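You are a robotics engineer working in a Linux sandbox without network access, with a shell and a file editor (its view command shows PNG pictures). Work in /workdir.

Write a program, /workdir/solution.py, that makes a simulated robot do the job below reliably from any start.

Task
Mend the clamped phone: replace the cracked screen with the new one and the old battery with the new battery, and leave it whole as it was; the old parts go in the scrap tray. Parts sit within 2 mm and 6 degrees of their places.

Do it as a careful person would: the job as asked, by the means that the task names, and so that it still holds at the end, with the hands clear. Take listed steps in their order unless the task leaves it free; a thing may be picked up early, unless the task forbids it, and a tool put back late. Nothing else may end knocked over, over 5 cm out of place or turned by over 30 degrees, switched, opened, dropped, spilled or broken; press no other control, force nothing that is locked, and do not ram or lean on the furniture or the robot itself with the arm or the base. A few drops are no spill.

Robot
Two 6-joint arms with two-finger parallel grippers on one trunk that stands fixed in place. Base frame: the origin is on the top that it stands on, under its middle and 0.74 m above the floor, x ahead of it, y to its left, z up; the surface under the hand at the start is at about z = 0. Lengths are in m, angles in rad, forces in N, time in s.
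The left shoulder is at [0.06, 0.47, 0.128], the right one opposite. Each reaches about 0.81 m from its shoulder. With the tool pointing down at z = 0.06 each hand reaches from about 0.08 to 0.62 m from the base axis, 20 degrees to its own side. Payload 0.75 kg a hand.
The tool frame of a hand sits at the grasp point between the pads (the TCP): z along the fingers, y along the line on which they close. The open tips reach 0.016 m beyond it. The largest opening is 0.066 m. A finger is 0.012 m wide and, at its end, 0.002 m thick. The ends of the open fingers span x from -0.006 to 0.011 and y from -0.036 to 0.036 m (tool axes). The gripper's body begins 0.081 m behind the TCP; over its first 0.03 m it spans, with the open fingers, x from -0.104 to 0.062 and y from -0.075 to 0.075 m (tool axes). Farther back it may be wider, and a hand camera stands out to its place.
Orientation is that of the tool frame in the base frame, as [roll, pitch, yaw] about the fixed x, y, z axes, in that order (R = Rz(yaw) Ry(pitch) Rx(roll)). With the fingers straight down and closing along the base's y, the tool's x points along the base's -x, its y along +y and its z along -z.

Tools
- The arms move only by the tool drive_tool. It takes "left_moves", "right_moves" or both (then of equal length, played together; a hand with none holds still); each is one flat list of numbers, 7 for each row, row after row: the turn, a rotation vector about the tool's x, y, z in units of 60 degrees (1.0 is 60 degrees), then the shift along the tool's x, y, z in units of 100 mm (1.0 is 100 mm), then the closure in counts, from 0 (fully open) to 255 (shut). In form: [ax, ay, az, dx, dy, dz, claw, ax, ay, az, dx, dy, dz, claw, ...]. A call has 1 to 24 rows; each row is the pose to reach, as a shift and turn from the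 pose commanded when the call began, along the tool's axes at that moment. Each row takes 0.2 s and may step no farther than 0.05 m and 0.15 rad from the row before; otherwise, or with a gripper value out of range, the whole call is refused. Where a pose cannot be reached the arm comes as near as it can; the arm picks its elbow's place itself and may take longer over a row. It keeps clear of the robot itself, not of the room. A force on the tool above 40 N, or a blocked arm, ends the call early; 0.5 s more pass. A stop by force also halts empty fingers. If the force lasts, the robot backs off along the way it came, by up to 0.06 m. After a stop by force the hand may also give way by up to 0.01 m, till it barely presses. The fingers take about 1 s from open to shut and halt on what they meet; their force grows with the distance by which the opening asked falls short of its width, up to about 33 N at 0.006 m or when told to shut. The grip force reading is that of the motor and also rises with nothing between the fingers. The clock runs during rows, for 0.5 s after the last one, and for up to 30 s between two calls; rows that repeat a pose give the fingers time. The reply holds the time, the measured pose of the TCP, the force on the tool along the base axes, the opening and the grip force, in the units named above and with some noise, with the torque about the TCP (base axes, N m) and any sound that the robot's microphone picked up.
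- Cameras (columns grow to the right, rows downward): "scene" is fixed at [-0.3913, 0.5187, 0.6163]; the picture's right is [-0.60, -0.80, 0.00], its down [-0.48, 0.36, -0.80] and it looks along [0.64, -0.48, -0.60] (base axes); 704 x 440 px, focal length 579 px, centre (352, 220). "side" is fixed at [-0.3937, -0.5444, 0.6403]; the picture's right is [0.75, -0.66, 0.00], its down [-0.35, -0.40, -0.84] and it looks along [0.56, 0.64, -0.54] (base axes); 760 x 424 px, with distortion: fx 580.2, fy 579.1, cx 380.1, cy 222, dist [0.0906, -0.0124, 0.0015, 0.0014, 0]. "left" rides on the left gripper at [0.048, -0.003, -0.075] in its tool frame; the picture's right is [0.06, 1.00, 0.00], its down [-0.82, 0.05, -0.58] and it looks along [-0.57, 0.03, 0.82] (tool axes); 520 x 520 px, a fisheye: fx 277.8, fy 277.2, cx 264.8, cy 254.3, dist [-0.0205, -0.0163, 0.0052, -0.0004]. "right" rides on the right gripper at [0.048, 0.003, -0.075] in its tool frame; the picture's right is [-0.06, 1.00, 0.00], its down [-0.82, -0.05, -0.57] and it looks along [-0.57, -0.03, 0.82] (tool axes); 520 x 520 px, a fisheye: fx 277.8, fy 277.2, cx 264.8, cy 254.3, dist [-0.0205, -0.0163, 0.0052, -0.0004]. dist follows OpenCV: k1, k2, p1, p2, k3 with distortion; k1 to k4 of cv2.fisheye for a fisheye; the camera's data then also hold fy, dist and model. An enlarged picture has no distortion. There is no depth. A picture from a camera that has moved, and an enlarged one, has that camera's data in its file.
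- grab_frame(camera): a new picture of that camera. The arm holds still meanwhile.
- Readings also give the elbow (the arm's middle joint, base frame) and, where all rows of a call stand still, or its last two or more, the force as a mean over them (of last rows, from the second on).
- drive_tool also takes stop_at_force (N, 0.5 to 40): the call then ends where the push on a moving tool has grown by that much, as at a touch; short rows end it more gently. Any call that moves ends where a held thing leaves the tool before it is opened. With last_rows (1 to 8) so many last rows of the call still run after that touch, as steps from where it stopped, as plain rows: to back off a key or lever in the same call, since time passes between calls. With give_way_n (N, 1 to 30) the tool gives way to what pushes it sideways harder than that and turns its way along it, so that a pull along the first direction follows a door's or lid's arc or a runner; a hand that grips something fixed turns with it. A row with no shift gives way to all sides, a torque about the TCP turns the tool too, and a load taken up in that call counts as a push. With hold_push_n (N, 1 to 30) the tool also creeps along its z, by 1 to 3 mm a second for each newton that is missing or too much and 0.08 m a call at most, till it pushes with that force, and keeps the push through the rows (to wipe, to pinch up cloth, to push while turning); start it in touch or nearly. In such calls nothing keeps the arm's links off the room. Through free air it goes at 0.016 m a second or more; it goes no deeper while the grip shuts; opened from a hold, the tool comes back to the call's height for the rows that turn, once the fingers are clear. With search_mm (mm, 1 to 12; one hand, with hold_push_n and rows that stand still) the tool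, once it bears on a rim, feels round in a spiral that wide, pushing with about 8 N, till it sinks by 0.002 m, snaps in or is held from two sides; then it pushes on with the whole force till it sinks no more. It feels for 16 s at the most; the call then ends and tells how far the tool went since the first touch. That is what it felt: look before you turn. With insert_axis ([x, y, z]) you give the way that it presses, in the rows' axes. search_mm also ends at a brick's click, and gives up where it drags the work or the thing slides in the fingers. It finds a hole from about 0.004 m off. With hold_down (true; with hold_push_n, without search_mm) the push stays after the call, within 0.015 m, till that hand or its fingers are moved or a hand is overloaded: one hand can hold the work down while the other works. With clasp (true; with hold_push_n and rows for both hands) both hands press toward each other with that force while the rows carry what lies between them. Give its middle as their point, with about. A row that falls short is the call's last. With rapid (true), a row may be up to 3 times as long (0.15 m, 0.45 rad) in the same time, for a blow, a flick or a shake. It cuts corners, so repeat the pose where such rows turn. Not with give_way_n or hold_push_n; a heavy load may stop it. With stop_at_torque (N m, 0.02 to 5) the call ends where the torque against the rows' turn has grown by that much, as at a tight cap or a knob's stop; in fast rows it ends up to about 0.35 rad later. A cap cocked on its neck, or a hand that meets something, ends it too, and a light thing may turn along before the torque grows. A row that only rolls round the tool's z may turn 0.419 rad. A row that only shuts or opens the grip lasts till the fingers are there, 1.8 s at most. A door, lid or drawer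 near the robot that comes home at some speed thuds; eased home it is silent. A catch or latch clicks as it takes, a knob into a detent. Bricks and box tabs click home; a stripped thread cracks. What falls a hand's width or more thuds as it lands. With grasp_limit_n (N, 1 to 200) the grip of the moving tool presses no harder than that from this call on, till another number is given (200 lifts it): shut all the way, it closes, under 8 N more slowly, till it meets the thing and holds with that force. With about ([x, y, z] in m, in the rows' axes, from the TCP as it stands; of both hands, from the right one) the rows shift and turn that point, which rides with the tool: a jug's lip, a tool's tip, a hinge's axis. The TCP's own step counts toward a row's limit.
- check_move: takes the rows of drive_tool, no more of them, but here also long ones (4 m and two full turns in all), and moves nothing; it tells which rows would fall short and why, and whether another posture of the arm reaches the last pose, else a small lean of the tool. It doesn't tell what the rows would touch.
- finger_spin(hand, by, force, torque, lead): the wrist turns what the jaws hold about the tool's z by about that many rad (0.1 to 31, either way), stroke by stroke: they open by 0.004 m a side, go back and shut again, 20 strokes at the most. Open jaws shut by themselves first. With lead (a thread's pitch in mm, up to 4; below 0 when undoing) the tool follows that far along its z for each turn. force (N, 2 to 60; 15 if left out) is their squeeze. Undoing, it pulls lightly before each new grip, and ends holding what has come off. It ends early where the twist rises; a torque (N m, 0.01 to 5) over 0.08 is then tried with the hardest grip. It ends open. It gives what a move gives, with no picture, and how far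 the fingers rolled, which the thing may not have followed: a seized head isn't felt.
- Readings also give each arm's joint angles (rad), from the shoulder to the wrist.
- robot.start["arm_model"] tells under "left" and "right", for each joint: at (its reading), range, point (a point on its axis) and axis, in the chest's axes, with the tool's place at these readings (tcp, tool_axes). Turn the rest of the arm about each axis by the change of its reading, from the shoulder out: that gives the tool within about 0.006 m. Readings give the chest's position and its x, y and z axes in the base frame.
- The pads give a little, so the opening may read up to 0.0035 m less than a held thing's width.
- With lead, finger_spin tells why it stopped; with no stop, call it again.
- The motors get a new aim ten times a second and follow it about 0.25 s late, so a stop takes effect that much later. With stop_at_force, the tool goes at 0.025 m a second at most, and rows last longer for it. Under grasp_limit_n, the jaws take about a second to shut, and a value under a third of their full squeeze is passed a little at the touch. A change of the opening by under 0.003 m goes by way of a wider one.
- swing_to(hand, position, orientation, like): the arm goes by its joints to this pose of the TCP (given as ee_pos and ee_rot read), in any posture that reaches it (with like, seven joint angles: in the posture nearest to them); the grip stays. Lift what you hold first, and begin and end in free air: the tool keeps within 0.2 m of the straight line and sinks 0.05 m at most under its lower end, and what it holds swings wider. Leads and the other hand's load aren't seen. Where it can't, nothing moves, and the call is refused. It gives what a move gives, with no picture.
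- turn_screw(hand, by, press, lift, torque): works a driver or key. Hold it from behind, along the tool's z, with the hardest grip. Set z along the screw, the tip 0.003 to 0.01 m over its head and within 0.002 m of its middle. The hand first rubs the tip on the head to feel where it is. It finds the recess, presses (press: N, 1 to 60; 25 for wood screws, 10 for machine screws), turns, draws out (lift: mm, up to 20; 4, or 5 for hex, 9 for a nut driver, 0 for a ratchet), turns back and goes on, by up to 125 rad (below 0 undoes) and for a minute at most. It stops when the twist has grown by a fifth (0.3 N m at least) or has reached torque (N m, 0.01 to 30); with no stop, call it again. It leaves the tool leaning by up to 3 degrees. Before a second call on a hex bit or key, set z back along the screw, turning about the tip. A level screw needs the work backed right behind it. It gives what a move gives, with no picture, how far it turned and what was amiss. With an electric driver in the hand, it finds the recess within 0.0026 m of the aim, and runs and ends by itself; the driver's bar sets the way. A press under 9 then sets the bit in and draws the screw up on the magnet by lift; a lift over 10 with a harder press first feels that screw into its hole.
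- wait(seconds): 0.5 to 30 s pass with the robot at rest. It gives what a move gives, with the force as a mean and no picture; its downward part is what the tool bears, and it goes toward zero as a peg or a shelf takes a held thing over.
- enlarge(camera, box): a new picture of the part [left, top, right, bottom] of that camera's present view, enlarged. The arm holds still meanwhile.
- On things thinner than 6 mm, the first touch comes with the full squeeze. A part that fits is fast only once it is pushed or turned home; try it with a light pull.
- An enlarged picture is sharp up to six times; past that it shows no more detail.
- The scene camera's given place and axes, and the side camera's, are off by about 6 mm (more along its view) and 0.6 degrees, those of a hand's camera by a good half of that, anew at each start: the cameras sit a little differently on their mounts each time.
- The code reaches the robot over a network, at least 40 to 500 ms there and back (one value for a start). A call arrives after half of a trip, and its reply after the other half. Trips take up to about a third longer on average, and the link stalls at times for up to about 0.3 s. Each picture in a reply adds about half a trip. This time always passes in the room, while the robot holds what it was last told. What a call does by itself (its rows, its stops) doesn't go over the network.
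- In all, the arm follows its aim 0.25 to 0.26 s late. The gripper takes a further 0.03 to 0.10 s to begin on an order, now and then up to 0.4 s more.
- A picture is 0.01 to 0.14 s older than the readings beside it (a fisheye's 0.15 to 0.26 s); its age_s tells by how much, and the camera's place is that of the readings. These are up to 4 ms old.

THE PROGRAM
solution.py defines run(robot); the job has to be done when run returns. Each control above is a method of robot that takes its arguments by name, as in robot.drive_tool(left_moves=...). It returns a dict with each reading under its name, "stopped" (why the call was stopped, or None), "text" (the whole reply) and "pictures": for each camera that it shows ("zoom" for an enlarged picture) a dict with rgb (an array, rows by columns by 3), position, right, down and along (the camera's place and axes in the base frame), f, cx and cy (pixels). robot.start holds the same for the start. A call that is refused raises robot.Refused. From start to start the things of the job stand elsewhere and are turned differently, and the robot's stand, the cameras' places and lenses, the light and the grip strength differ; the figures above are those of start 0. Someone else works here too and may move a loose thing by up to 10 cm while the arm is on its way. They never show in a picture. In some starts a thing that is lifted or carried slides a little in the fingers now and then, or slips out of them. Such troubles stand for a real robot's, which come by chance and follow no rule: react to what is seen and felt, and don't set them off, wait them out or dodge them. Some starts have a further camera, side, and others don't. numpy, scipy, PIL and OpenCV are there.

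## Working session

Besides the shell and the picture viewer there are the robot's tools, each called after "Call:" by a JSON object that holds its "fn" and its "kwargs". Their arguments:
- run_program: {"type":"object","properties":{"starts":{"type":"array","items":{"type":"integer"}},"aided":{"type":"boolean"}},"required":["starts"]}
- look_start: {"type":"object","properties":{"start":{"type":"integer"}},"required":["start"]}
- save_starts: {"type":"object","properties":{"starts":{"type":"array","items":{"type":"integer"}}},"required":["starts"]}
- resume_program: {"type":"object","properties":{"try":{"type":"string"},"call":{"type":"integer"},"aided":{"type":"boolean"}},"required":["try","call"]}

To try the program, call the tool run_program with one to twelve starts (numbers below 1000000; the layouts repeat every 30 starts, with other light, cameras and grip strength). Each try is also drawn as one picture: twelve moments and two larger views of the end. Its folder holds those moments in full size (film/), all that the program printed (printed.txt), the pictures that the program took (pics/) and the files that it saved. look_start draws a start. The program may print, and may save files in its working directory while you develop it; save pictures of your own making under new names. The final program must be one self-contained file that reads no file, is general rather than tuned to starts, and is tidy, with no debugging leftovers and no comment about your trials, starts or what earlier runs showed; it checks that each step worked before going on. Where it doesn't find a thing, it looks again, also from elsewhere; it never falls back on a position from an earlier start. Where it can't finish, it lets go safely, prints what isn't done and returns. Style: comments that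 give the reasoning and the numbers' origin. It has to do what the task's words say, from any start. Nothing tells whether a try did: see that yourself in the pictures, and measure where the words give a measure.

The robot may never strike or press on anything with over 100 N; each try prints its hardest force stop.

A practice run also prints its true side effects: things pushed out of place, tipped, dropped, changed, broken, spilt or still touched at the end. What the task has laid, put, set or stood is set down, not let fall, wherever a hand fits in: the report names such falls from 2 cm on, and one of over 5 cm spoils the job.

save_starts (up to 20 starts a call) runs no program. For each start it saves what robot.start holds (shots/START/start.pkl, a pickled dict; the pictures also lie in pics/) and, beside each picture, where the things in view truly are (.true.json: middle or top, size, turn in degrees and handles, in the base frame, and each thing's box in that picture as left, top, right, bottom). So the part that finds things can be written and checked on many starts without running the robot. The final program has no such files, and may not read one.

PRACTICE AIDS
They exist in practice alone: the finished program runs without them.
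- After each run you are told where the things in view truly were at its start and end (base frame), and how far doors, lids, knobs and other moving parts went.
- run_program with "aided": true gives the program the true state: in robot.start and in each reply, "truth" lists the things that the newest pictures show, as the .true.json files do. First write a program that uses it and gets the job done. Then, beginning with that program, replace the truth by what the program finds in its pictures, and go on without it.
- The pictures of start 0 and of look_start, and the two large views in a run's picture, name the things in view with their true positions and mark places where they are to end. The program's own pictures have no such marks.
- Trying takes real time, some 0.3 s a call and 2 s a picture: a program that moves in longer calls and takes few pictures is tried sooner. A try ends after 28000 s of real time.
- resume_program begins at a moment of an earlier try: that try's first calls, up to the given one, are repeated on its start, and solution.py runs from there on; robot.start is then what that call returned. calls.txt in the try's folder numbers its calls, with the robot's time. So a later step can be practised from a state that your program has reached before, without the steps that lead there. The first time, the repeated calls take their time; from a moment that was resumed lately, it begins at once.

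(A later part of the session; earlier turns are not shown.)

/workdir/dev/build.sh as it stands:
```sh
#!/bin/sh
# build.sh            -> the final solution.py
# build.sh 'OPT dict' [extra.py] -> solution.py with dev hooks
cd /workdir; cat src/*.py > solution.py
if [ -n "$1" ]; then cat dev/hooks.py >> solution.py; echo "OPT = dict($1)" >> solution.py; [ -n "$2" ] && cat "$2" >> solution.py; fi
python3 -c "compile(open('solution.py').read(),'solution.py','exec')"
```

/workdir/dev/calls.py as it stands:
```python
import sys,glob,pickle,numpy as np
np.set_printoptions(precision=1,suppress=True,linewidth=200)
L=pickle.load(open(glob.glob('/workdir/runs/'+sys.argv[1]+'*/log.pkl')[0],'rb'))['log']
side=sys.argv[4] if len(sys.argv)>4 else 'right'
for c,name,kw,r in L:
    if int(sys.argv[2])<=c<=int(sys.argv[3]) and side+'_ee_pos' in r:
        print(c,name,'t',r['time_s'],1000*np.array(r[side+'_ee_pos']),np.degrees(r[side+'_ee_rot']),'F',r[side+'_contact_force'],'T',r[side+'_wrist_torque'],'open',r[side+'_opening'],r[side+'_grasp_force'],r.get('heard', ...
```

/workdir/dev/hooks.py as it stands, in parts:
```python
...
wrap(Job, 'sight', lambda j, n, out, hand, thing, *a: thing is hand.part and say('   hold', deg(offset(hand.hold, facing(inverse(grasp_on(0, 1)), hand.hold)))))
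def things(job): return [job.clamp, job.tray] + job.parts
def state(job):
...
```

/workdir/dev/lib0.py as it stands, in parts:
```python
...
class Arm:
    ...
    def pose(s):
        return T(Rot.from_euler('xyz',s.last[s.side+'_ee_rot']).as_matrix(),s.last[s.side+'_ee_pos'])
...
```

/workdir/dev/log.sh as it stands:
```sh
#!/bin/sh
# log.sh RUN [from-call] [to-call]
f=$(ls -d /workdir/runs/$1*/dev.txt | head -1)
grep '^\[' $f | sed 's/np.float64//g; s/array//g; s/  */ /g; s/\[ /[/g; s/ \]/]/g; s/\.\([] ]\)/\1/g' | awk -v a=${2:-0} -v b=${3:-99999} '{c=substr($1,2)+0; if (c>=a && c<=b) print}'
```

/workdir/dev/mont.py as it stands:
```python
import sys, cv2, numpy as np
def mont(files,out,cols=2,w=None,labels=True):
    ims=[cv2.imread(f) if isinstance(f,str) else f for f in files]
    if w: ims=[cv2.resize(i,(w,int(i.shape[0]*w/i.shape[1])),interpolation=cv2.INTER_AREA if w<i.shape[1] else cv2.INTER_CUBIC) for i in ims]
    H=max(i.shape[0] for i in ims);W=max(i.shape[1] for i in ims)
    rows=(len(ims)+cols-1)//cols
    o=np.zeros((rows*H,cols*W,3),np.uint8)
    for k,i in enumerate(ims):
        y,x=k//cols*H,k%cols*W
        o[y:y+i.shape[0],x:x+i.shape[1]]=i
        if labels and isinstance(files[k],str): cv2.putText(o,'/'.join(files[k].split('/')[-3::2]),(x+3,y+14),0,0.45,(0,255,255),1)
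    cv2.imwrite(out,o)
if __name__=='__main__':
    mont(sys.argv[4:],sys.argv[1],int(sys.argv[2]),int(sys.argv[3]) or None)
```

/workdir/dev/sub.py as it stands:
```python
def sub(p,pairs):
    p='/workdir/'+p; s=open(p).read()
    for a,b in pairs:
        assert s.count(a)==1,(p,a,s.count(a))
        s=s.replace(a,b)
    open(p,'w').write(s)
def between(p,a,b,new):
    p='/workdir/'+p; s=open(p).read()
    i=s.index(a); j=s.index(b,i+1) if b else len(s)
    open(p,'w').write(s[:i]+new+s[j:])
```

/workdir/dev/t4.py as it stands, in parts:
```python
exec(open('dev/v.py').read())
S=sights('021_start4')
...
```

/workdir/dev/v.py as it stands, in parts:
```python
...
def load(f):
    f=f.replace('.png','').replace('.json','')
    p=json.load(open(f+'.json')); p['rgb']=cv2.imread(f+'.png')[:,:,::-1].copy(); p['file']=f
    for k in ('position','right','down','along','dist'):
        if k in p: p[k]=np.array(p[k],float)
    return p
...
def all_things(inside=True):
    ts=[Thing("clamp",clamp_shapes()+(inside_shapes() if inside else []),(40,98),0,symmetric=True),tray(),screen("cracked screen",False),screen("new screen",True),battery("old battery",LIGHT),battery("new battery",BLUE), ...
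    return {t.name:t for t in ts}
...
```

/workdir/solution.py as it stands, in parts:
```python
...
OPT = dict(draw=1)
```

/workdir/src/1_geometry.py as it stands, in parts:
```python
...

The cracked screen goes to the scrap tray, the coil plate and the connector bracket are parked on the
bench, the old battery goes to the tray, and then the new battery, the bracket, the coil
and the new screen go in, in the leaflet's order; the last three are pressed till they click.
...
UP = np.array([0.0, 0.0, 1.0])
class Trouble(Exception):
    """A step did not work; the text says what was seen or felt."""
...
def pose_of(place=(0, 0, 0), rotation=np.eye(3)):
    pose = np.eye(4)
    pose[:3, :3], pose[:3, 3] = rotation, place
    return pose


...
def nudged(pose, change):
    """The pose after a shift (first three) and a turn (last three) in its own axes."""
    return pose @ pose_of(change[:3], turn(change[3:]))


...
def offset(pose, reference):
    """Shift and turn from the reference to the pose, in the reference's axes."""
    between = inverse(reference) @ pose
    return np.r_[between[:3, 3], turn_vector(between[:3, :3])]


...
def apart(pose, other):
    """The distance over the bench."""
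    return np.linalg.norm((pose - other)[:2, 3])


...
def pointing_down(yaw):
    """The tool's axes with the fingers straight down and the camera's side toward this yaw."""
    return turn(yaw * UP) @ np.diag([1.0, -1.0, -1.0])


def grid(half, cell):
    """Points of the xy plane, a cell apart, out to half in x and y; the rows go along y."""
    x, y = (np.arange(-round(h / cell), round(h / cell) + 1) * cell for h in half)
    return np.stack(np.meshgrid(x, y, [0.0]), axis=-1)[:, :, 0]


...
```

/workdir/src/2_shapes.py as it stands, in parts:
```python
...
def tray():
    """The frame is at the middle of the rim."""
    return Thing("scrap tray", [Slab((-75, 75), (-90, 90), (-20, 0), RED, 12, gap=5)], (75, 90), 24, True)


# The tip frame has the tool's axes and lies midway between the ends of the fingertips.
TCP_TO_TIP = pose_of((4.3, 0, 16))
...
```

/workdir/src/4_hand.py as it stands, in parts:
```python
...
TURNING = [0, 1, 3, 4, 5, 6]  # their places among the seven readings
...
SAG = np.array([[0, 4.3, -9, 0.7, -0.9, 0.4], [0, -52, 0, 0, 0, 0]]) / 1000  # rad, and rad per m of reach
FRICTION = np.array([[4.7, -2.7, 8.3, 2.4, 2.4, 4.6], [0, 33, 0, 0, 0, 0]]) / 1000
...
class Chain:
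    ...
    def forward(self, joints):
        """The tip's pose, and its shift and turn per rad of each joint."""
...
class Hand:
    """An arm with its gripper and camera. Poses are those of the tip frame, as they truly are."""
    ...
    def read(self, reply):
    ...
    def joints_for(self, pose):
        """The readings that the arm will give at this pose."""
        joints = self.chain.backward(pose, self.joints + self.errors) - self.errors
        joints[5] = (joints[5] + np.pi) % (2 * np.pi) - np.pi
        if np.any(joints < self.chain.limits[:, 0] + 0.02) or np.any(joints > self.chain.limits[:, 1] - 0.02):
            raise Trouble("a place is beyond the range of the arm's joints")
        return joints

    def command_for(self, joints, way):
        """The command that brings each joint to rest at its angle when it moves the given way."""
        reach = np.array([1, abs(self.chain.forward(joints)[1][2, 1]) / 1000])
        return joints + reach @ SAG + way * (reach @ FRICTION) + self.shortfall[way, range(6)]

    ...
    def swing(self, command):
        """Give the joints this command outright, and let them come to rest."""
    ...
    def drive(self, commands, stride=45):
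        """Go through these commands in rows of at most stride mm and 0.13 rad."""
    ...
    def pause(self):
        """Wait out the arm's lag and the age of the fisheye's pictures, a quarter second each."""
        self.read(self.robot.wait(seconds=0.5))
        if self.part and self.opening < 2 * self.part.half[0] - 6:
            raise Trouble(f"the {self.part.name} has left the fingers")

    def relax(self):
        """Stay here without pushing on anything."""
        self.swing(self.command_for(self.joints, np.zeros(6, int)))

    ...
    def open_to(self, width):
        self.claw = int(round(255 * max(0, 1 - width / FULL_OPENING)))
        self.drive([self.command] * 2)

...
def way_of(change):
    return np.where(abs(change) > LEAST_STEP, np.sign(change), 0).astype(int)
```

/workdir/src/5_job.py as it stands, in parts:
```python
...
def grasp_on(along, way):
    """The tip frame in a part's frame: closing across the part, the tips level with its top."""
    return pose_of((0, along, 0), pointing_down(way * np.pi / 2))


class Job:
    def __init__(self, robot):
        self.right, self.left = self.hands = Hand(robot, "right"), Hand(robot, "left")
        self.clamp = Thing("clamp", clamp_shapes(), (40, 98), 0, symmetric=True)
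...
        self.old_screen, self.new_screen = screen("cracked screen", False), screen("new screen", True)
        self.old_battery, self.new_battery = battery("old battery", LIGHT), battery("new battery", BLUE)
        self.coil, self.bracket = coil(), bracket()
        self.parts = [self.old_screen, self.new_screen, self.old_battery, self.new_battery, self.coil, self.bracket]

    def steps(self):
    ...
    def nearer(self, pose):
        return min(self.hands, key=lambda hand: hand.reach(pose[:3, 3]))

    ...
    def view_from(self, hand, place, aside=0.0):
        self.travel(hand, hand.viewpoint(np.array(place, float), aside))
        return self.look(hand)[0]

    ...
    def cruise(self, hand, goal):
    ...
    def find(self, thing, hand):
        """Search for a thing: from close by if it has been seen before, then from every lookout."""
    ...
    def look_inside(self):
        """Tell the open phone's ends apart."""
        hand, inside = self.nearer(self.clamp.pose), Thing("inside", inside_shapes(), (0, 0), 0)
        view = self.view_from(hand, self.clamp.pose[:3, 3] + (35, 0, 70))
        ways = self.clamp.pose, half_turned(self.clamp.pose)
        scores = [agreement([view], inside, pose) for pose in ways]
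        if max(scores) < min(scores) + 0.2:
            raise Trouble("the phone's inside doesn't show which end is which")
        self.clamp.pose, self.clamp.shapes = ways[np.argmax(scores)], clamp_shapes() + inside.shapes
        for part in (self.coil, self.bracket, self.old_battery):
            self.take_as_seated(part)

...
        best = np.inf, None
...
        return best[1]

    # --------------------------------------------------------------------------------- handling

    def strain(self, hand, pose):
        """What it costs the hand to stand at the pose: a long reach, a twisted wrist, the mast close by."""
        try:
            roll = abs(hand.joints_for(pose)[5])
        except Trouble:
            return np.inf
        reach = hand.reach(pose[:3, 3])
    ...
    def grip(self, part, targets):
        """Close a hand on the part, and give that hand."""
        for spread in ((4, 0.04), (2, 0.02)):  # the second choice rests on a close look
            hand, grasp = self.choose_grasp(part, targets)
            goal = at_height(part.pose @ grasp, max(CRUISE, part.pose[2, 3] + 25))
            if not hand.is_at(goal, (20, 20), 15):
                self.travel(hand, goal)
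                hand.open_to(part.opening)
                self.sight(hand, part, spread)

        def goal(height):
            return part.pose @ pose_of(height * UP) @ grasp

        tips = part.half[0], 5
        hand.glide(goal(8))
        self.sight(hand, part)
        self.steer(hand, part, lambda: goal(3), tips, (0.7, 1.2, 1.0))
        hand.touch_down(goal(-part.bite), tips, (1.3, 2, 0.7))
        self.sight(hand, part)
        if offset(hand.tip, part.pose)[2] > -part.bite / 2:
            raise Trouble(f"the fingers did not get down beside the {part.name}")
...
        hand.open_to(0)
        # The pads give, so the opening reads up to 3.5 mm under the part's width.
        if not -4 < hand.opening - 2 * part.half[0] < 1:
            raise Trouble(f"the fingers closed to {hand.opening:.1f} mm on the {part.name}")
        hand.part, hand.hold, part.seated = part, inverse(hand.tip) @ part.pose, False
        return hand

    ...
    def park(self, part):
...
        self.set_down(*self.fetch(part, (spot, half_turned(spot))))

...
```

View /tmp/m.png

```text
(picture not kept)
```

```bash
cd /workdir && python3 - <<'E'
exec(open('dev/sub.py').read())
between('src/5_job.py','        self.find(self.board, hand)','    # --------------------------------------------------------------------------------- handling','''
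    def free_spot(self, part):
        """A pose on the bench near the clamp where the part and the fingers meet nothing else."""
        hand = self.nearer(part.pose)
        view = self.view_from(hand, self.clamp.pose[:3, 3] + (-20, 0, 200))
        half, cell = (160, 220), 4
        plan, seen = view.plan(self.clamp.pose, half, cell)
        # Shade changes the bench's colour by a tenth; a board is lighter by a third.
        bare = seen & (abs(plan / np.median(plan[seen], axis=0) - 1).max(axis=2) < 0.17)
        room = cell * cv2.distanceTransform(np.pad(bare, 1).astype(np.uint8), cv2.DIST_L2, 5)[1:-1, 1:-1]
        best = np.inf, None
        for place, free in zip(grid(half, cell)[::4, ::4].reshape(-1, 3), room[::4, ::4].ravel()):
            if free > 38:  # the coil plate's corners are 35 mm from its middle
                spot = self.clamp.pose @ pose_of(place + part.thickness * UP)
                cost = min(self.strain(hand, spot @ grasp_on(0, way)) for way in (1, -1))
                best = min(best, (cost + apart(spot, part.pose) / 50 - min(free, 55) / 5, spot), key=lambda o: o[0])
        if best[0] > 20:
            raise Trouble(f"the bench has no room for the {part.name}")
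        return best[1]

''')
sub('src/5_job.py',[('self.tray, self.board = tray(), board()','self.tray = tray()'),
('        self.parking = {}\n',''),
('"""Tell the open phone\'s ends apart, and find room on the parts board for what comes out."""','"""Tell the open phone\'s ends apart."""'),
('spot = self.board.pose @ self.parking[part.name]','spot = self.free_spot(part)'),
('''        hand.open_to(0)
''','''        hand.relax()  # else the jolt of the closing fingers lets the arm sink on
        hand.open_to(0)
''')])
between('src/2_shapes.py','def board():','# The tip frame has','')
sub('dev/hooks.py',[('job.tray, job.board]','job.tray]')])
sub('dev/v.py',[('tray(),board(),','tray(),')])
sub('src/1_geometry.py',[('''are parked on the
empty parts board, the''','''are parked on the
bench, the''')])
E
dev/build.sh 'draw=1'
```

```text
(no output)
```

Call:
{"fn": "run_program", "kwargs": {"starts": [0,4], "aided": true}}

```text
start 0: the program ran to its end; ended at 264 s after 228 calls; force stops 0; side effects: rp old battery is still touched; picture: runs/022_start0/film.png
truly, at the start (base frame, m): new battery middle [0.226, 0.227, 0.014], turned -90.0 degrees; new screen middle [0.051, 0.234, 0.006], turned -9.0 degrees; cracked screen middle [0.243, 0.01, 0.027], turned -90.0 degrees; scrap top [0.268, -0.235, 0.004], turned -90.0 degrees; parts board middle [0.383, 0.01, 0.006], turned -90.0 degrees; scrap tray middle [0.268, -0.235, 0.012], turned -90.0 degrees; leaflet middle [0.57, -0.003, 0.133], turned -92.0 degrees; parts board middle [0.184, 0.229, 0.006], turned -90.0 degrees; earpiece middle [0.275, 0.52, 0.007], turned -90.0 degrees; key mat middle [0.211, 0.525, 0.015], turned -90.0 degrees; front shell middle [0.336, 0.565, 0.011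], turned -90.0 degrees; parts board middle [0.273, 0.565, 0.006], turned -90.0 degrees; display window middle [0.275, 0.605, 0.013], turned -90.0 degrees
truly, at the end (base frame, m): new battery middle [0.226, 0.227, 0.014], turned -90.0 degrees; connector bracket middle [0.146, 0.077, 0.002], turned -90.0 degrees; coil plate middle [0.146, -0.003, 0.002], turned -90.0 degrees; new screen middle [0.051, 0.234, 0.006], turned -9.0 degrees; cracked screen middle [0.249, -0.234, 0.007], turned -90.0 degrees; old battery middle [0.243, 0.006, 0.047], turned -90.0 degrees; scrap top [0.268, -0.235, 0.004], turned -90.0 degrees; parts board middle [0.383, 0.01, 0.006], turned -90.0 degrees; parts board middle [0.184, 0.229, 0.006], turned -90.0 degrees; scrap tray middle [0.268, -0.235, 0.012], turned -90.0 degrees; earpiece middle [0.275, 0.52, 0.007], turned -90.0 degrees; key mat middle [0.211, 0.525, 0.015], turned -90.0 degrees; front shell middle [0.336, 0.565, 0.011], turned -90.0 degrees; parts board middle [0.273, 0.565, 0.006], turned -90.0 degrees; leaflet middle [0.57, -0.003, 0.133], turned -92.0 degrees; display window middle [0.275, 0.605, 0.013], turned -90.0 degrees
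228 !!!! TROUBLE the old battery is not where it was
CRASH Trouble('the old battery is not where it was') ['go', '<lambda>', 'scrap', 'fetch', 'new', 'sight']
228 END cpu 18

start 4: the program ran to its end; ended at 159 s after 125 calls; force stops 0; side effects: none; picture: runs/022_start4/film.png
truly, at the start (base frame, m): new battery middle [0.347, 0.314, 0.014], turned -101.0 degrees; new screen middle [0.202, 0.262, 0.006], turned 168.0 degrees; cracked screen middle [0.293, 0.06, 0.027], turned -90.0 degrees; scrap top [0.318, -0.185, 0.004], turned -90.0 degrees; scrap tray middle [0.318, -0.185, 0.012], turned -90.0 degrees; parts board middle [0.433, 0.06, 0.006], turned -90.0 degrees; parts board middle [0.307, 0.323, 0.006], turned -101.0 degrees; leaflet middle [0.608, 0.116, 0.133], turned -91.0 degrees
truly, at the end (base frame, m): new battery middle [0.347, 0.314, 0.014], turned -101.0 degrees; connector bracket middle [0.293, 0.095, 0.025], turned -90.0 degrees; coil plate middle [0.29, 0.049, 0.026], turned -92.0 degrees; new screen middle [0.202, 0.262, 0.006], turned 168.0 degrees; cracked screen middle [0.3, -0.188, 0.007], turned -90.0 degrees; old battery middle [0.293, 0.055, 0.023], turned -90.0 degrees; scrap top [0.318, -0.185, 0.004], turned -90.0 degrees; parts board middle [0.433, 0.06, 0.006], turned -90.0 degrees; scrap tray middle [0.318, -0.185, 0.012], turned -90.0 degrees; parts board middle [0.307, 0.323, 0.006], turned -101.0 degrees; leaflet middle [0.608, 0.116, 0.133], turned -91.0 degrees
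125 !!!! TROUBLE the coil plate has left the fingers
CRASH Trouble('the coil plate has left the fingers') ['go', '<lambda>', 'park', 'fetch', 'new', 'glide', 'pause']
125 END cpu 12
```

```bash
cd /workdir && dev/log.sh 022_start0 80 | grep -v glide; dev/log.sh 022_start4 95
```

```text
[82 103.9] follow clamp 1.00 moved [-1.03 0.65 -0.07] [0.1 0 -0.1] 
[82 103.9] errors [([10., 10., -23., -1., -20., 74]), ([3., -17., 36., -8., -40., 29])] shortfall [[[0.0, -0.1, -1.8, -0.1, -0.5, 0.0], [-0.3, 0.0, 0.0, 0.0, 1.8, -0.2]], [[0.0, 0.0, 0.0, 0.0, 0.0, 0.0], [0.0, 0.0, 0.0, 0.0, 0.0, 0.0]]]
[82 103.9] ==== STEP 3 take out the coil plate
[85 107.4] follow clamp 0.96 moved [1.41 -1.67 -0.47] [-0 -0.2 -0] 
[85 107.4] grasp coil plate left along -0 way 1
[92 120.2] open left 48.6 -> 48.9 0.1
[94 120.2] follow clamp 0.93 moved [-0.38 2.07 0.94] [-0.4 0.3 0] 
[94 120.2] grasp coil plate left along -0 way 1
[98 123.5] follow clamp 0.94 moved [-0.06 -0.26 0.23] [-0 -0.1 -0] 
[106 132.1] settle left 4 [-0.84 0.1 -0.75] [0 -0.1 0]
[108 132.1] follow clamp 0.97 moved [-0.14 0.26 -0.24] [-0 -0.1 0.1] 
[110 134.7] touch left 1 [0.61 1.07 0.36] [-0.2 0.1 -0.1]
[112 134.7] follow clamp 0.98 moved [-0 0.22 -0.17] [-0 -0.1 0] 
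[115 138.6] open left 0 -> 42.0 32.4
[116 140.8] HEARD pop
[119 142.0] follow clamp 0.98 moved [-0.06 0.14 -0.05] [-0.2 -0 -0] 
[119 142.0] follow coil plate 0.62 moved [-0.11 0.01 0.4] [0.1 0 -0.1] in clamp [-0.46 -9.77 47.74] [0.3 0 -0]
[119 142.0] hold [0.01 -0.17 3.6] [-0.1 0 -0.1]
[123 145.8] follow clamp 0.46 moved [-0.04 0.32 0.22] [0.1 0 -0.2] 
[123 145.8] follow coil plate 0.99 moved [0.01 0.09 -0.12] [-0.1 0 0] in clamp [-95.9 -12.11 46.3] [-0.4 -0 0.1]
[123 145.8] hold [0.02 -0.08 3.48] [-0.2 0 -0.1]
[127 151.3] touch left 1 [-0.28 -0.45 -0.76] [0.1 0.2 0.1]
[130 154.5] open left 48.6 -> 48.8 0.0
[134 157.7] follow clamp 0.96 moved [0.71 0.47 0.62] [0 0 -0] 
[134 157.7] follow coil plate 0.97 moved [-0.47 -0.26 -1.11] [0.3 -0 0.1] in clamp [-96.8 -13.19 3.44] [0.3 0 -0]
[134 157.7] errors [([10., 10., -23., -1., -20., 74]), ([7., -1., 11., -12., -18., 35])] shortfall [[[0.0, -0.1, -1.8, -0.1, -0.5, 0.0], [-0.3, 0.0, 0.0, 0.0, 1.8, -0.2]], [[0.0, -0.1, -2.0, 0.0, -1.8, 0.0], [0.0, -0.3, 3.2, -0.6, 2.0, 0.3]]]
[134 157.7] ==== STEP 4 take out the bracket
[141 168.5] follow clamp 0.94 moved [0.12 -0.45 -1.24] [0.4 -0.4 0.1] 
[141 168.5] grasp bracket left along -0 way 1
[148 181.9] open left 35.6 -> 35.9 0.0
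[150 181.9] follow clamp 0.98 moved [0.11 1 0.57] [-0.3 0 0.1] 
[150 181.9] grasp bracket left along -0 way 1
[154 185.3] follow clamp 0.99 moved [-0.05 0.1 0.22] [-0.1 0.1 -0] 
[156 187.9] settle left 1 [-0.48 -0.63 -0.23] [0.2 0.1 0.1]
[158 187.9] follow clamp 1.00 moved [0.01 0.07 0.03] [0.1 -0 0.1] 
[160 190.5] touch left 1 [-0.1 0.76 -0.09] [-0.2 0 -0.2]
[162 190.5] follow clamp 0.99 moved [0.01 -0.18 -0.32] [0.1 0.1 -0] 
[165 194.4] open left 0 -> 29.2 32.8
[166 196.4] HEARD pop
[169 197.6] follow clamp 1.00 moved [0.02 0.02 -0.11] [-0.1 0 0.1] 
[169 197.6] follow bracket 0.96 moved [0.11 0.32 0.31] [0.4 -0 0.3] in clamp [0.07 35.52 47.92] [0.5 -0.1 0.3]
[169 197.6] hold [0.03 0.33 2.94] [0.5 0.2 0]
[173 201.2] follow bracket 0.88 moved [-0.04 0.04 0.1] [-0.1 -0.4 -0.4] in clamp [-97.8 68.04 46.29] [-0.1 -0.2 -0.2]
[173 201.2] hold [-0 0.36 3.04] [0.4 -0.2 -0.3]
[177 206.7] touch left 1 [-0.34 -0.85 -0.94] [0 -0.3 -0]
[180 209.9] open left 35.6 -> 36.2 0.1
[184 213.1] follow bracket 1.00 moved [0.52 0.19 -1.21] [1.6 -0.1 0.5] in clamp [-96.33 67.76 3.43] [1.3 -0.1 0.5]
[184 213.1] errors [([10., 10., -23., -1., -20., 74]), ([4., -2., 9., -10., -14., 30])] shortfall [[[0.0, -0.1, -1.8, -0.1, -0.5, 0.0], [-0.3, 0.0, 0.0, 0.0, 1.8, -0.2]], [[0.0, -0.9, -0.5, 0.0, -1.8, 0.6], [0.0, -0.3, 3.2, -1.3, 0.3, 0.3]]]
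[184 213.1] ==== STEP 5 scrap the old battery
[184 213.1] grasp old battery right along 0 way -1
[197 237.3] open right 40 -> 40.0 0.0
[199 237.3] follow clamp 0.98 moved [0.28 -0.14 -0.05] [0.2 -0 -0] 
[199 237.3] grasp old battery right along 0 way -1
[203 241.0] follow clamp 0.95 moved [0.27 0.09 0.06] [-0.1 -0.1 0] 
[211 249.6] settle right 4 [0.37 -0.1 -0.2] [0.1 -0.1 -0.1]
[213 249.6] follow clamp 0.98 moved [-0.22 0.16 -0.02] [0.1 0.1 0] 
[219 256.1] touch right 3 [1.56 0.89 1.13] [-0.2 0.4 0]
[221 256.1] follow clamp 0.98 moved [0.07 -0.17 -0.05] [-0.1 -0 -0] 
[224 259.9] open right 0 -> 32.9 32.5
[228 263.3] follow clamp 0.99 moved [-0.26 0.22 0.11] [-0 0 0] 
[228 263.3] follow old battery 0.36 moved [-0.34 -2.39 2.05] [0.8 0.1 -0.3] in clamp [-0.66 -13.48 50.79] [0.9 0.1 -0.3]
[228 263.3] !!!! TROUBLE the old battery is not where it was
[228 263.3] CRASH Traceback (most recent call last):
[228 263.3] END cpu 18
[95 122.9] follow clamp 0.99 moved [0.71 -0.58 -1.53] [0.1 -0 -0] 
[95 122.9] grasp coil plate left along -0 way 1
[97 127.4] glide left [280 63 126] j6 1.12 [0.6 0.22 2.1] [-0.1 0.2 -0]
[99 132.5] glide left [284 67 126] j6 -0.47 [0.85 -0.29 0.11] [0 0 -0.5]
[101 135.2] glide left [290 57 52] j6 -0.48 [-0.06 -0.06 -0.17] [-0.2 -0.2 0.3]
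[102 136.5] open left 48.6 -> 48.8 0.1
[104 136.5] follow clamp 0.96 moved [0.87 2.22 1.78] [-0.2 0 -0.1] 
[104 136.5] grasp coil plate left along -0 way 1
[106 140.7] glide left [290 57 35] j6 -0.48 [0.1 -0.71 1.72] [0.2 0.2 -0]
[108 140.7] follow clamp 0.94 moved [-0.55 -0.08 0.1] [0 0 0] 
[110 143.6] settle left 1 [0.33 0.03 0.69] [0.2 0.2 -0.1]
[112 143.6] follow clamp 0.94 moved [0.11 0.06 0.1] [0 -0 0] 
[118 150.9] touch left 3 [-0.95 0.44 -0.7] [0 -0.2 0.1]
[120 150.9] follow clamp 0.95 moved [-0.09 -0.09 -0.03] [-0.1 -0 0] 
[123 155.6] open left 0 -> 42.0 24.0
[124 157.8] HEARD pop
[125 159.0] !!!! TROUBLE the coil plate has left the fingers
[125 159.0] CRASH Traceback (most recent call last):
[125 159.0] END cpu 12
```

```bash
cd /workdir && cat > dev/t5.py <<'E'
exec(open('dev/v.py').read())
np.set_printoptions(precision=1,suppress=True,linewidth=200)
rows=[]
for run in sys.argv[1:]:
    d=glob.glob('runs/'+run+'*')[0]
    L=pickle.load(open(d+'/log.pkl','rb'))['log']; st=pickle.load(open(glob.glob(d+'/state99*')[0],'rb'))['start']
    class R: start=st
    H={s:Hand(R,s) for s in ('right','left')}
    for k,(c,name,kw,r) in enumerate(L):
        if 'right_ee_pos' not in r: continue
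        if name=='swing_to':
            h=H[kw['hand']]; q0=h.joints.copy(); cmd=np.array(kw['like'])[TURNING]; h.read(r); qm=h.joints.copy(); h.read(L[k+1][3]); q1=h.joints.copy()
            reach=np.array([1,abs(h.chain.forward(q1)[1][2,1])/1000])
            rows.append((run,c,h.side,reach[1],(q1-q0)*1e3,(cmd-reach@SAG-q1)*1e3,(cmd-reach@SAG-q0)*1e3,reach@FRICTION*1e3,(q1-qm)*1e3,h.chain.forward(q1)[0][2,3]))
        for h in H.values(): h.read(r)
for r in rows:
    if abs(r[6]).max()>1: print(r[0][-2:],r[1],r[2][0],'%.2f z%2.0f'%(r[3],r[9]),'ahead',r[6],'moved',r[4],'left',r[5])
print(rows[-1][7])
E
python3 dev/t5.py 022_start0 022_start4
```

```text
t0 3 l 0.37 z236 ahead [-0.1  1.2 -1.6 -0.   0.3 -0.1] moved [ 0.1  1.  -1.6  0.   0.6  0.1] left [-0.2  0.2  0.  -0.  -0.3 -0.2]
t0 41 r 0.51 z30 ahead [ -8.3  19.2  18.9   5.1 -12.1   0. ] moved [ -2.8   3.6  17.8   2.9 -17.9   0.5] left [-5.5 15.6  1.1  2.2  5.8 -0.5]
t0 43 r 0.51 z31 ahead [ -5.7  16.  -15.5   0.   10.6  -8. ] moved [-0.5  3.4 -7.3  0.5  9.8 -2.6] left [-5.1 12.7 -8.2 -0.5  0.9 -5.4]
t0 46 r 0.51 z22 ahead [  0.   23.6  12.8  -5.  -16.2   0. ] moved [ -0.3  11.1  11.7  -4.1 -19.1  -1.2] left [ 0.3 12.5  1.1 -0.8  2.9  1.2]
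t0 48 r 0.51 z24 ahead [  0.  -15.5 -13.7   3.9   5.4   0. ] moved [ 0.2 -1.3 -6.   1.3  4.6 -0.2] left [ -0.2 -14.1  -7.7   2.6   0.8   0.2]
t0 65 r 0.30 z 6 ahead [  7.9  20.2  19.5  -5.7 -25.7  10.2] moved [  0.6  13.4   9.2  -0.2 -24.1   1.9] left [ 7.3  6.8 10.2 -5.5 -1.6  8.3]
t0 99 l 0.50 z31 ahead [  0.   15.3  18.8  -5.2 -19.2   0. ] moved [  0.1   1.   15.2  -1.7 -22.4   0.2] left [-0.1 14.2  3.7 -3.5  3.2 -0.2]
t0 101 l 0.50 z35 ahead [  0.    0.  -12.9   0.    8.    0. ] moved [  0.2  -0.4 -12.2  -0.9  14.4   0.6] left [-0.2  0.4 -0.7  0.9 -6.5 -0.6]
t0 103 l 0.50 z31 ahead [ 0.  14.7 14.5  0.  -9.6  0. ] moved [-0.5  1.6  9.4  2.9 -9.8  0.5] left [ 0.5 13.1  5.  -2.9  0.2 -0.5]
t0 105 l 0.50 z33 ahead [  0.  -14.7  -8.4  -5.9   0.   -7.7] moved [ 0.3  0.2 -6.4 -2.1  3.2 -4.1] left [ -0.3 -14.9  -2.   -3.8  -3.2  -3.6]
t0 109 l 0.50 z26 ahead [  0.   18.5  22.4  -5.1 -20.6   8.4] moved [ -0.2   5.4  16.2  -6.3 -20.    6.5] left [ 0.2 13.1  6.1  1.2 -0.6  1.9]
t0 126 l 0.48 z 3 ahead [ 0.  27.5 -7.6  0.  -6.4  0. ] moved [ 0.5 16.1 -7.9  0.1  1.   0.5] left [-0.5 11.4  0.3 -0.1 -7.4 -0.5]
t0 155 l 0.46 z32 ahead [  0.   18.2  14.   -6.7 -16.7   9.3] moved [  0.4   8.2   2.8  -1.4 -10.6   2.8] left [-0.4  9.9 11.2 -5.3 -6.1  6.4]
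t0 159 l 0.46 z26 ahead [  0.   17.9  19.3  -6.7 -22.1   9. ] moved [ -0.2   6.9  10.2  -6.8 -20.    8.4] left [ 0.2 11.1  9.1  0.1 -2.1  0.6]
t0 176 l 0.40 z 3 ahead [ -9.2  24.4  13.1   0.  -18.8  -8.6] moved [ -3.   10.8   7.9   0.5 -19.6  -3.6] left [-6.2 13.6  5.2 -0.5  0.9 -5.1]
t0 204 r 0.50 z25 ahead [  6.7  20.6  10.9   0.  -10.6   0. ] moved [  2.3   8.2   8.3  -0.9 -14.7  -0.4] left [ 4.4 12.4  2.6  0.9  4.   0.4]
t0 206 r 0.50 z28 ahead [  0.  -14.9 -12.2   0.    6.6   0. ] moved [ 0.2 -2.2 -5.5 -1.   5.1  0.4] left [ -0.2 -12.6  -6.7   1.    1.4  -0.4]
t0 208 r 0.50 z26 ahead [ 0.  14.3  6.9  0.   0.   0. ] moved [-0.2  4.6 -1.   0.1  3.1 -0.2] left [ 0.2  9.8  7.9 -0.1 -3.1  0.2]
t0 210 r 0.50 z27 ahead [  0.  -16.9   8.7   0.   -2.8   0. ] moved [-0.1 -6.9  7.9 -1.1 -8.2 -1.8] left [  0.1 -10.    0.8   1.1   5.4   1.8]
t0 214 r 0.50 z22 ahead [  0.   21.9   9.4   5.5 -11.    0. ] moved [ 0.7  9.7  0.   2.  -6.6  3.1] left [-0.7 12.3  9.3  3.4 -4.4 -3.1]
t0 216 r 0.50 z22 ahead [-6.1  0.   9.3 -0.  -4.4  0. ] moved [-0.8 -0.7  3.   1.8 -3.7 -2.3] left [-5.3  0.7  6.4 -1.8 -0.8  2.3]
t0 218 r 0.50 z20 ahead [ 0.  12.8  6.4  0.  -0.8  0. ] moved [-0.1  1.2  5.   0.1  0.4 -0.1] left [ 0.1 11.6  1.3 -0.1 -1.2  0.1]
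t4 41 r 0.55 z31 ahead [  5.9  16.4  13.5   0.  -12.8   0. ] moved [  0.9   1.8  11.    0.1 -12.8   0.4] left [ 5.1 14.6  2.5 -0.1  0.  -0.4]
t4 43 r 0.55 z36 ahead [  0.  -16.5 -14.1   0.    4.8   0. ] moved [ -0.3  -1.5 -13.4  -0.3   6.   -1.1] left [  0.3 -14.9  -0.7   0.3  -1.2   1.1]
t4 45 r 0.55 z31 ahead [ 5.5 15.8 14.1  0.  -5.3  0. ] moved [  1.2   0.3  15.2  -0.2 -10.2   0.8] left [ 4.3 15.5 -1.1  0.2  5.  -0.8]
t4 47 r 0.55 z34 ahead [  0.    0.  -14.2   0.    8.    0. ] moved [  0.6   0.2 -11.9  -0.6   8.1   0.9] left [-0.6 -0.2 -2.3  0.6 -0.1 -0.9]
t4 49 r 0.55 z33 ahead [-5.7  0.   9.   4.   0.   0. ] moved [-0.3  0.2  5.1  1.  -2.6 -0.5] left [-5.4 -0.1  3.9  3.1  2.6  0.5]
t4 53 r 0.55 z25 ahead [  0.   17.9  22.2   0.  -20.3   0. ] moved [ -0.8   6.9  14.6   0.6 -17.9   0.5] left [ 0.8 11.1  7.7 -0.6 -2.4 -0.5]
t4 55 r 0.55 z26 ahead [  5.3 -19.7   7.7   0.   -2.4   0. ] moved [ 0.8 -6.1  5.1  0.3 -4.4  0.6] left [  4.5 -13.6   2.5  -0.3   2.   -0.6]
t4 75 r 0.35 z 7 ahead [  5.7  22.8  11.9   0.  -21.2  -8.9] moved [ -0.5  12.9   6.4   3.  -22.8  -7. ] left [ 6.2  9.9  5.5 -3.   1.6 -2. ]
t4 109 l 0.47 z33 ahead [  0.   15.1  15.9   0.  -16.1   0. ] moved [-1.   5.3  4.9  1.2 -9.7 -0.2] left [ 1.   9.8 11.  -1.2 -6.4  0.2]
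t4 113 l 0.47 z26 ahead [  6.   16.7  19.7  -5.1 -23.4   0. ] moved [  1.    3.2  17.8  -4.  -25.7   2.6] left [ 5.  13.5  1.9 -1.1  2.3 -2.6]
t4 115 l 0.47 z26 ahead [  0.   13.5 -15.5   0.    8.3   0. ] moved [-0.3  3.  -5.9  0.3  6.6 -2. ] left [ 0.3 10.5 -9.6 -0.3  1.7  2. ]
t4 117 l 0.47 z28 ahead [  5.3 -14.3  -9.6   0.    0.    0. ] moved [-0.2 -1.  -4.7  3.3 -0.5 -1.4] left [  5.4 -13.3  -4.9  -3.3   0.5   1.4]
[ 4.7 13.   8.3  2.4  2.4  4.6]
```

View /workdir/runs/022_start0/o0228_old_battery.jpg

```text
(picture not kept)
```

```bash
cd /workdir && sed -i 's/battery("old battery", LIGHT)/battery("old battery", DARK)/' src/5_job.py && sed -i 's/battery("old battery",LIGHT)/battery("old battery",DARK)/' dev/v.py && cat > dev/x1.py <<'E'
def exp(robot):
    job=JOB; h=job.right; h.relax()
    rng=np.random.default_rng(0); out=[]
    for place in ((250,0,70),(290,30,70)):
      base=pose_of(place,pointing_down(-np.pi/2)); job.cruise(h,base)
      for mode in ('swing','drive','slow','both'):
        for k in range(14):
            goal=nudged(base,rng.normal(size=6)*(1,1,2,.003,.003,.004))
            q0=h.joints; wanted=h.joints_for(goal); way=way_of(wanted-q0); cmd=h.command_for(np.where(way,wanted,q0),way)
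            if mode=='swing': h.swing(cmd)
            elif mode=='drive': h.drive([cmd]); h.pause()
            elif mode=='slow': h.drive(list(np.linspace(h.command,cmd,5)[1:])+[cmd]); h.pause()
            else: h.swing(cmd); h.drive([cmd]*2); h.pause()
            out.append((place,mode,way,(wanted-q0)*1e3,(wanted-h.joints)*1e3,offset(h.tip,goal)))
    pickle.dump(out,open('steps.pkl','wb'))
OPT['main']=exp
E
dev/build.sh 'draw=0' dev/x1.py
```

```text
(no output)
```

Call:
{"fn": "run_program", "kwargs": {"starts": [4], "aided": true}}

```text
start 4: the program ran to its end; ended at 342 s after 290 calls; force stops 0; side effects: none; picture: runs/023_start4/film.png
truly, at the start (base frame, m): new battery middle [0.347, 0.314, 0.014], turned -101.0 degrees; new screen middle [0.202, 0.262, 0.006], turned 168.0 degrees; cracked screen middle [0.293, 0.06, 0.027], turned -90.0 degrees; scrap top [0.318, -0.185, 0.004], turned -90.0 degrees; scrap tray middle [0.318, -0.185, 0.012], turned -90.0 degrees; parts board middle [0.433, 0.06, 0.006], turned -90.0 degrees; parts board middle [0.307, 0.323, 0.006], turned -101.0 degrees; leaflet middle [0.608, 0.116, 0.133], turned -91.0 degrees
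truly, at the end (base frame, m): new battery middle [0.347, 0.314, 0.014], turned -101.0 degrees; new screen middle [0.202, 0.262, 0.006], turned 168.0 degrees; cracked screen middle [0.293, 0.06, 0.027], turned -90.0 degrees; scrap top [0.318, -0.185, 0.004], turned -90.0 degrees; parts board middle [0.433, 0.06, 0.006], turned -90.0 degrees; scrap tray middle [0.318, -0.185, 0.012], turned -90.0 degrees; parts board middle [0.307, 0.323, 0.006], turned -101.0 degrees; leaflet middle [0.608, 0.116, 0.133], turned -91.0 degrees
290 END cpu 1
```

```bash
cd /workdir && cat > dev/t6.py <<'E'
import pickle,glob,sys,numpy as np
np.set_printoptions(precision=2,suppress=True,linewidth=200)
O=pickle.load(open(sorted(glob.glob('runs/*/steps.pkl'))[-1],'rb'))
for key in dict.fromkeys((o[0],o[1]) for o in O):
    S=[o for o in O if (o[0],o[1])==key]; way=np.array([o[2] for o in S]); sh=np.array([o[4] for o in S]); e=np.array([o[5] for o in S])
    print(key,'tip mean',e[:,:3].mean(0),'sd',e[:,:3].std(0),np.degrees(e[:,3:]).std(0))
    for w in (1,-1): print('   way',w,'mean',np.array([sh[way[:,j]==w,j].mean() for j in range(6)]),'sd',np.array([sh[way[:,j]==w,j].std() for j in range(6)]))
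E
python3 dev/t6.py 2>/dev/null
```

```text
((250, 0, 70), 'swing') tip mean [ 0.11 -0.02  0.18] sd [0.51 0.49 0.74] [0.13 0.14 0.13]
   way 1 mean [-0.77 -1.07 -2.55 -0.61  0.2  -1.2 ] sd [1.38 1.93 3.53 2.14 2.91 2.5 ]
   way -1 mean [ 0.66  1.18  0.8   1.61  0.48 -2.78] sd [1.52 2.35 3.25 1.93 4.   3.18]
((250, 0, 70), 'drive') tip mean [ 0.19 -0.16  0.29] sd [0.65 0.54 1.27] [0.11 0.2  0.13]
   way 1 mean [-0.63 -0.93 -4.09  0.89  0.27  0.23] sd [0.92 1.69 2.98 1.92 2.64 1.08]
   way -1 mean [ 1.57  1.75  0.99 -0.14  1.45 -1.29] sd [1.06 2.56 2.78 2.   3.1  3.07]
((250, 0, 70), 'slow') tip mean [0.34 0.01 0.19] sd [0.95 0.56 2.07] [0.15 0.24 0.16]
   way 1 mean [-0.   -0.78 -6.54 -1.13 -0.67 -0.45] sd [0.9  2.23 1.85 1.81 2.95 2.26]
   way -1 mean [ 0.82  2.49  2.61  0.5   3.96 -0.51] sd [1.19 1.2  4.07 2.26 2.78 2.38]
((250, 0, 70), 'both') tip mean [ 0.04 -0.19 -0.21] sd [0.79 0.6  1.09] [0.13 0.18 0.15]
   way 1 mean [-1.14 -1.65 -3.04 -0.1  -3.03 -0.47] sd [0.92 1.96 3.89 2.52 4.14 1.5 ]
   way -1 mean [ 1.1   2.01  3.96 -0.19  2.5  -1.28] sd [1.11 2.72 4.4  0.94 3.98 3.3 ]
((290, 30, 70), 'swing') tip mean [0.06 0.22 0.34] sd [0.65 0.57 1.5 ] [0.15 0.24 0.13]
   way 1 mean [-1.47 -0.93 -3.88  0.81  1.46 -0.95] sd [0.82 3.21 3.63 2.45 4.09 2.87]
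   way -1 mean [ 0.06  3.3  -0.63  0.11  1.7   0.18] sd [1.09 2.32 5.5  1.52 3.05 2.55]
((290, 30, 70), 'drive') tip mean [-0.08  0.2  -0.04] sd [0.67 0.62 1.06] [0.13 0.17 0.13]
   way 1 mean [-0.55 -0.93 -2.67 -1.17 -1.23  0.72] sd [0.57 3.54 6.7  1.91 3.8  2.15]
   way -1 mean [ 0.2   1.73  1.55 -0.65  2.04 -0.18] sd [1.21 3.53 5.61 1.44 5.58 1.69]
((290, 30, 70), 'slow') tip mean [0.12 0.22 0.21] sd [0.53 0.48 1.14] [0.09 0.16 0.15]
   way 1 mean [-0.5  -0.99 -0.24  0.04 -0.87 -0.11] sd [0.63 1.62 4.59 1.18 4.17 3.01]
   way -1 mean [ 0.35 -0.48  1.63 -0.52 -1.91 -0.26] sd [0.57 2.14 3.95 0.96 3.99 0.65]
((290, 30, 70), 'both') tip mean [-0.03  0.21  0.03] sd [0.6  0.63 1.02] [0.14 0.17 0.13]
   way 1 mean [-1.27 -1.59 -1.62 -1.68 -0.92 -0.15] sd [1.16 3.01 4.57 2.36 4.35 1.91]
   way -1 mean [ 1.21  1.17  1.94 -0.12 -0.23  1.33] sd [1.59 2.69 5.13 2.04 3.96 2.25]
```

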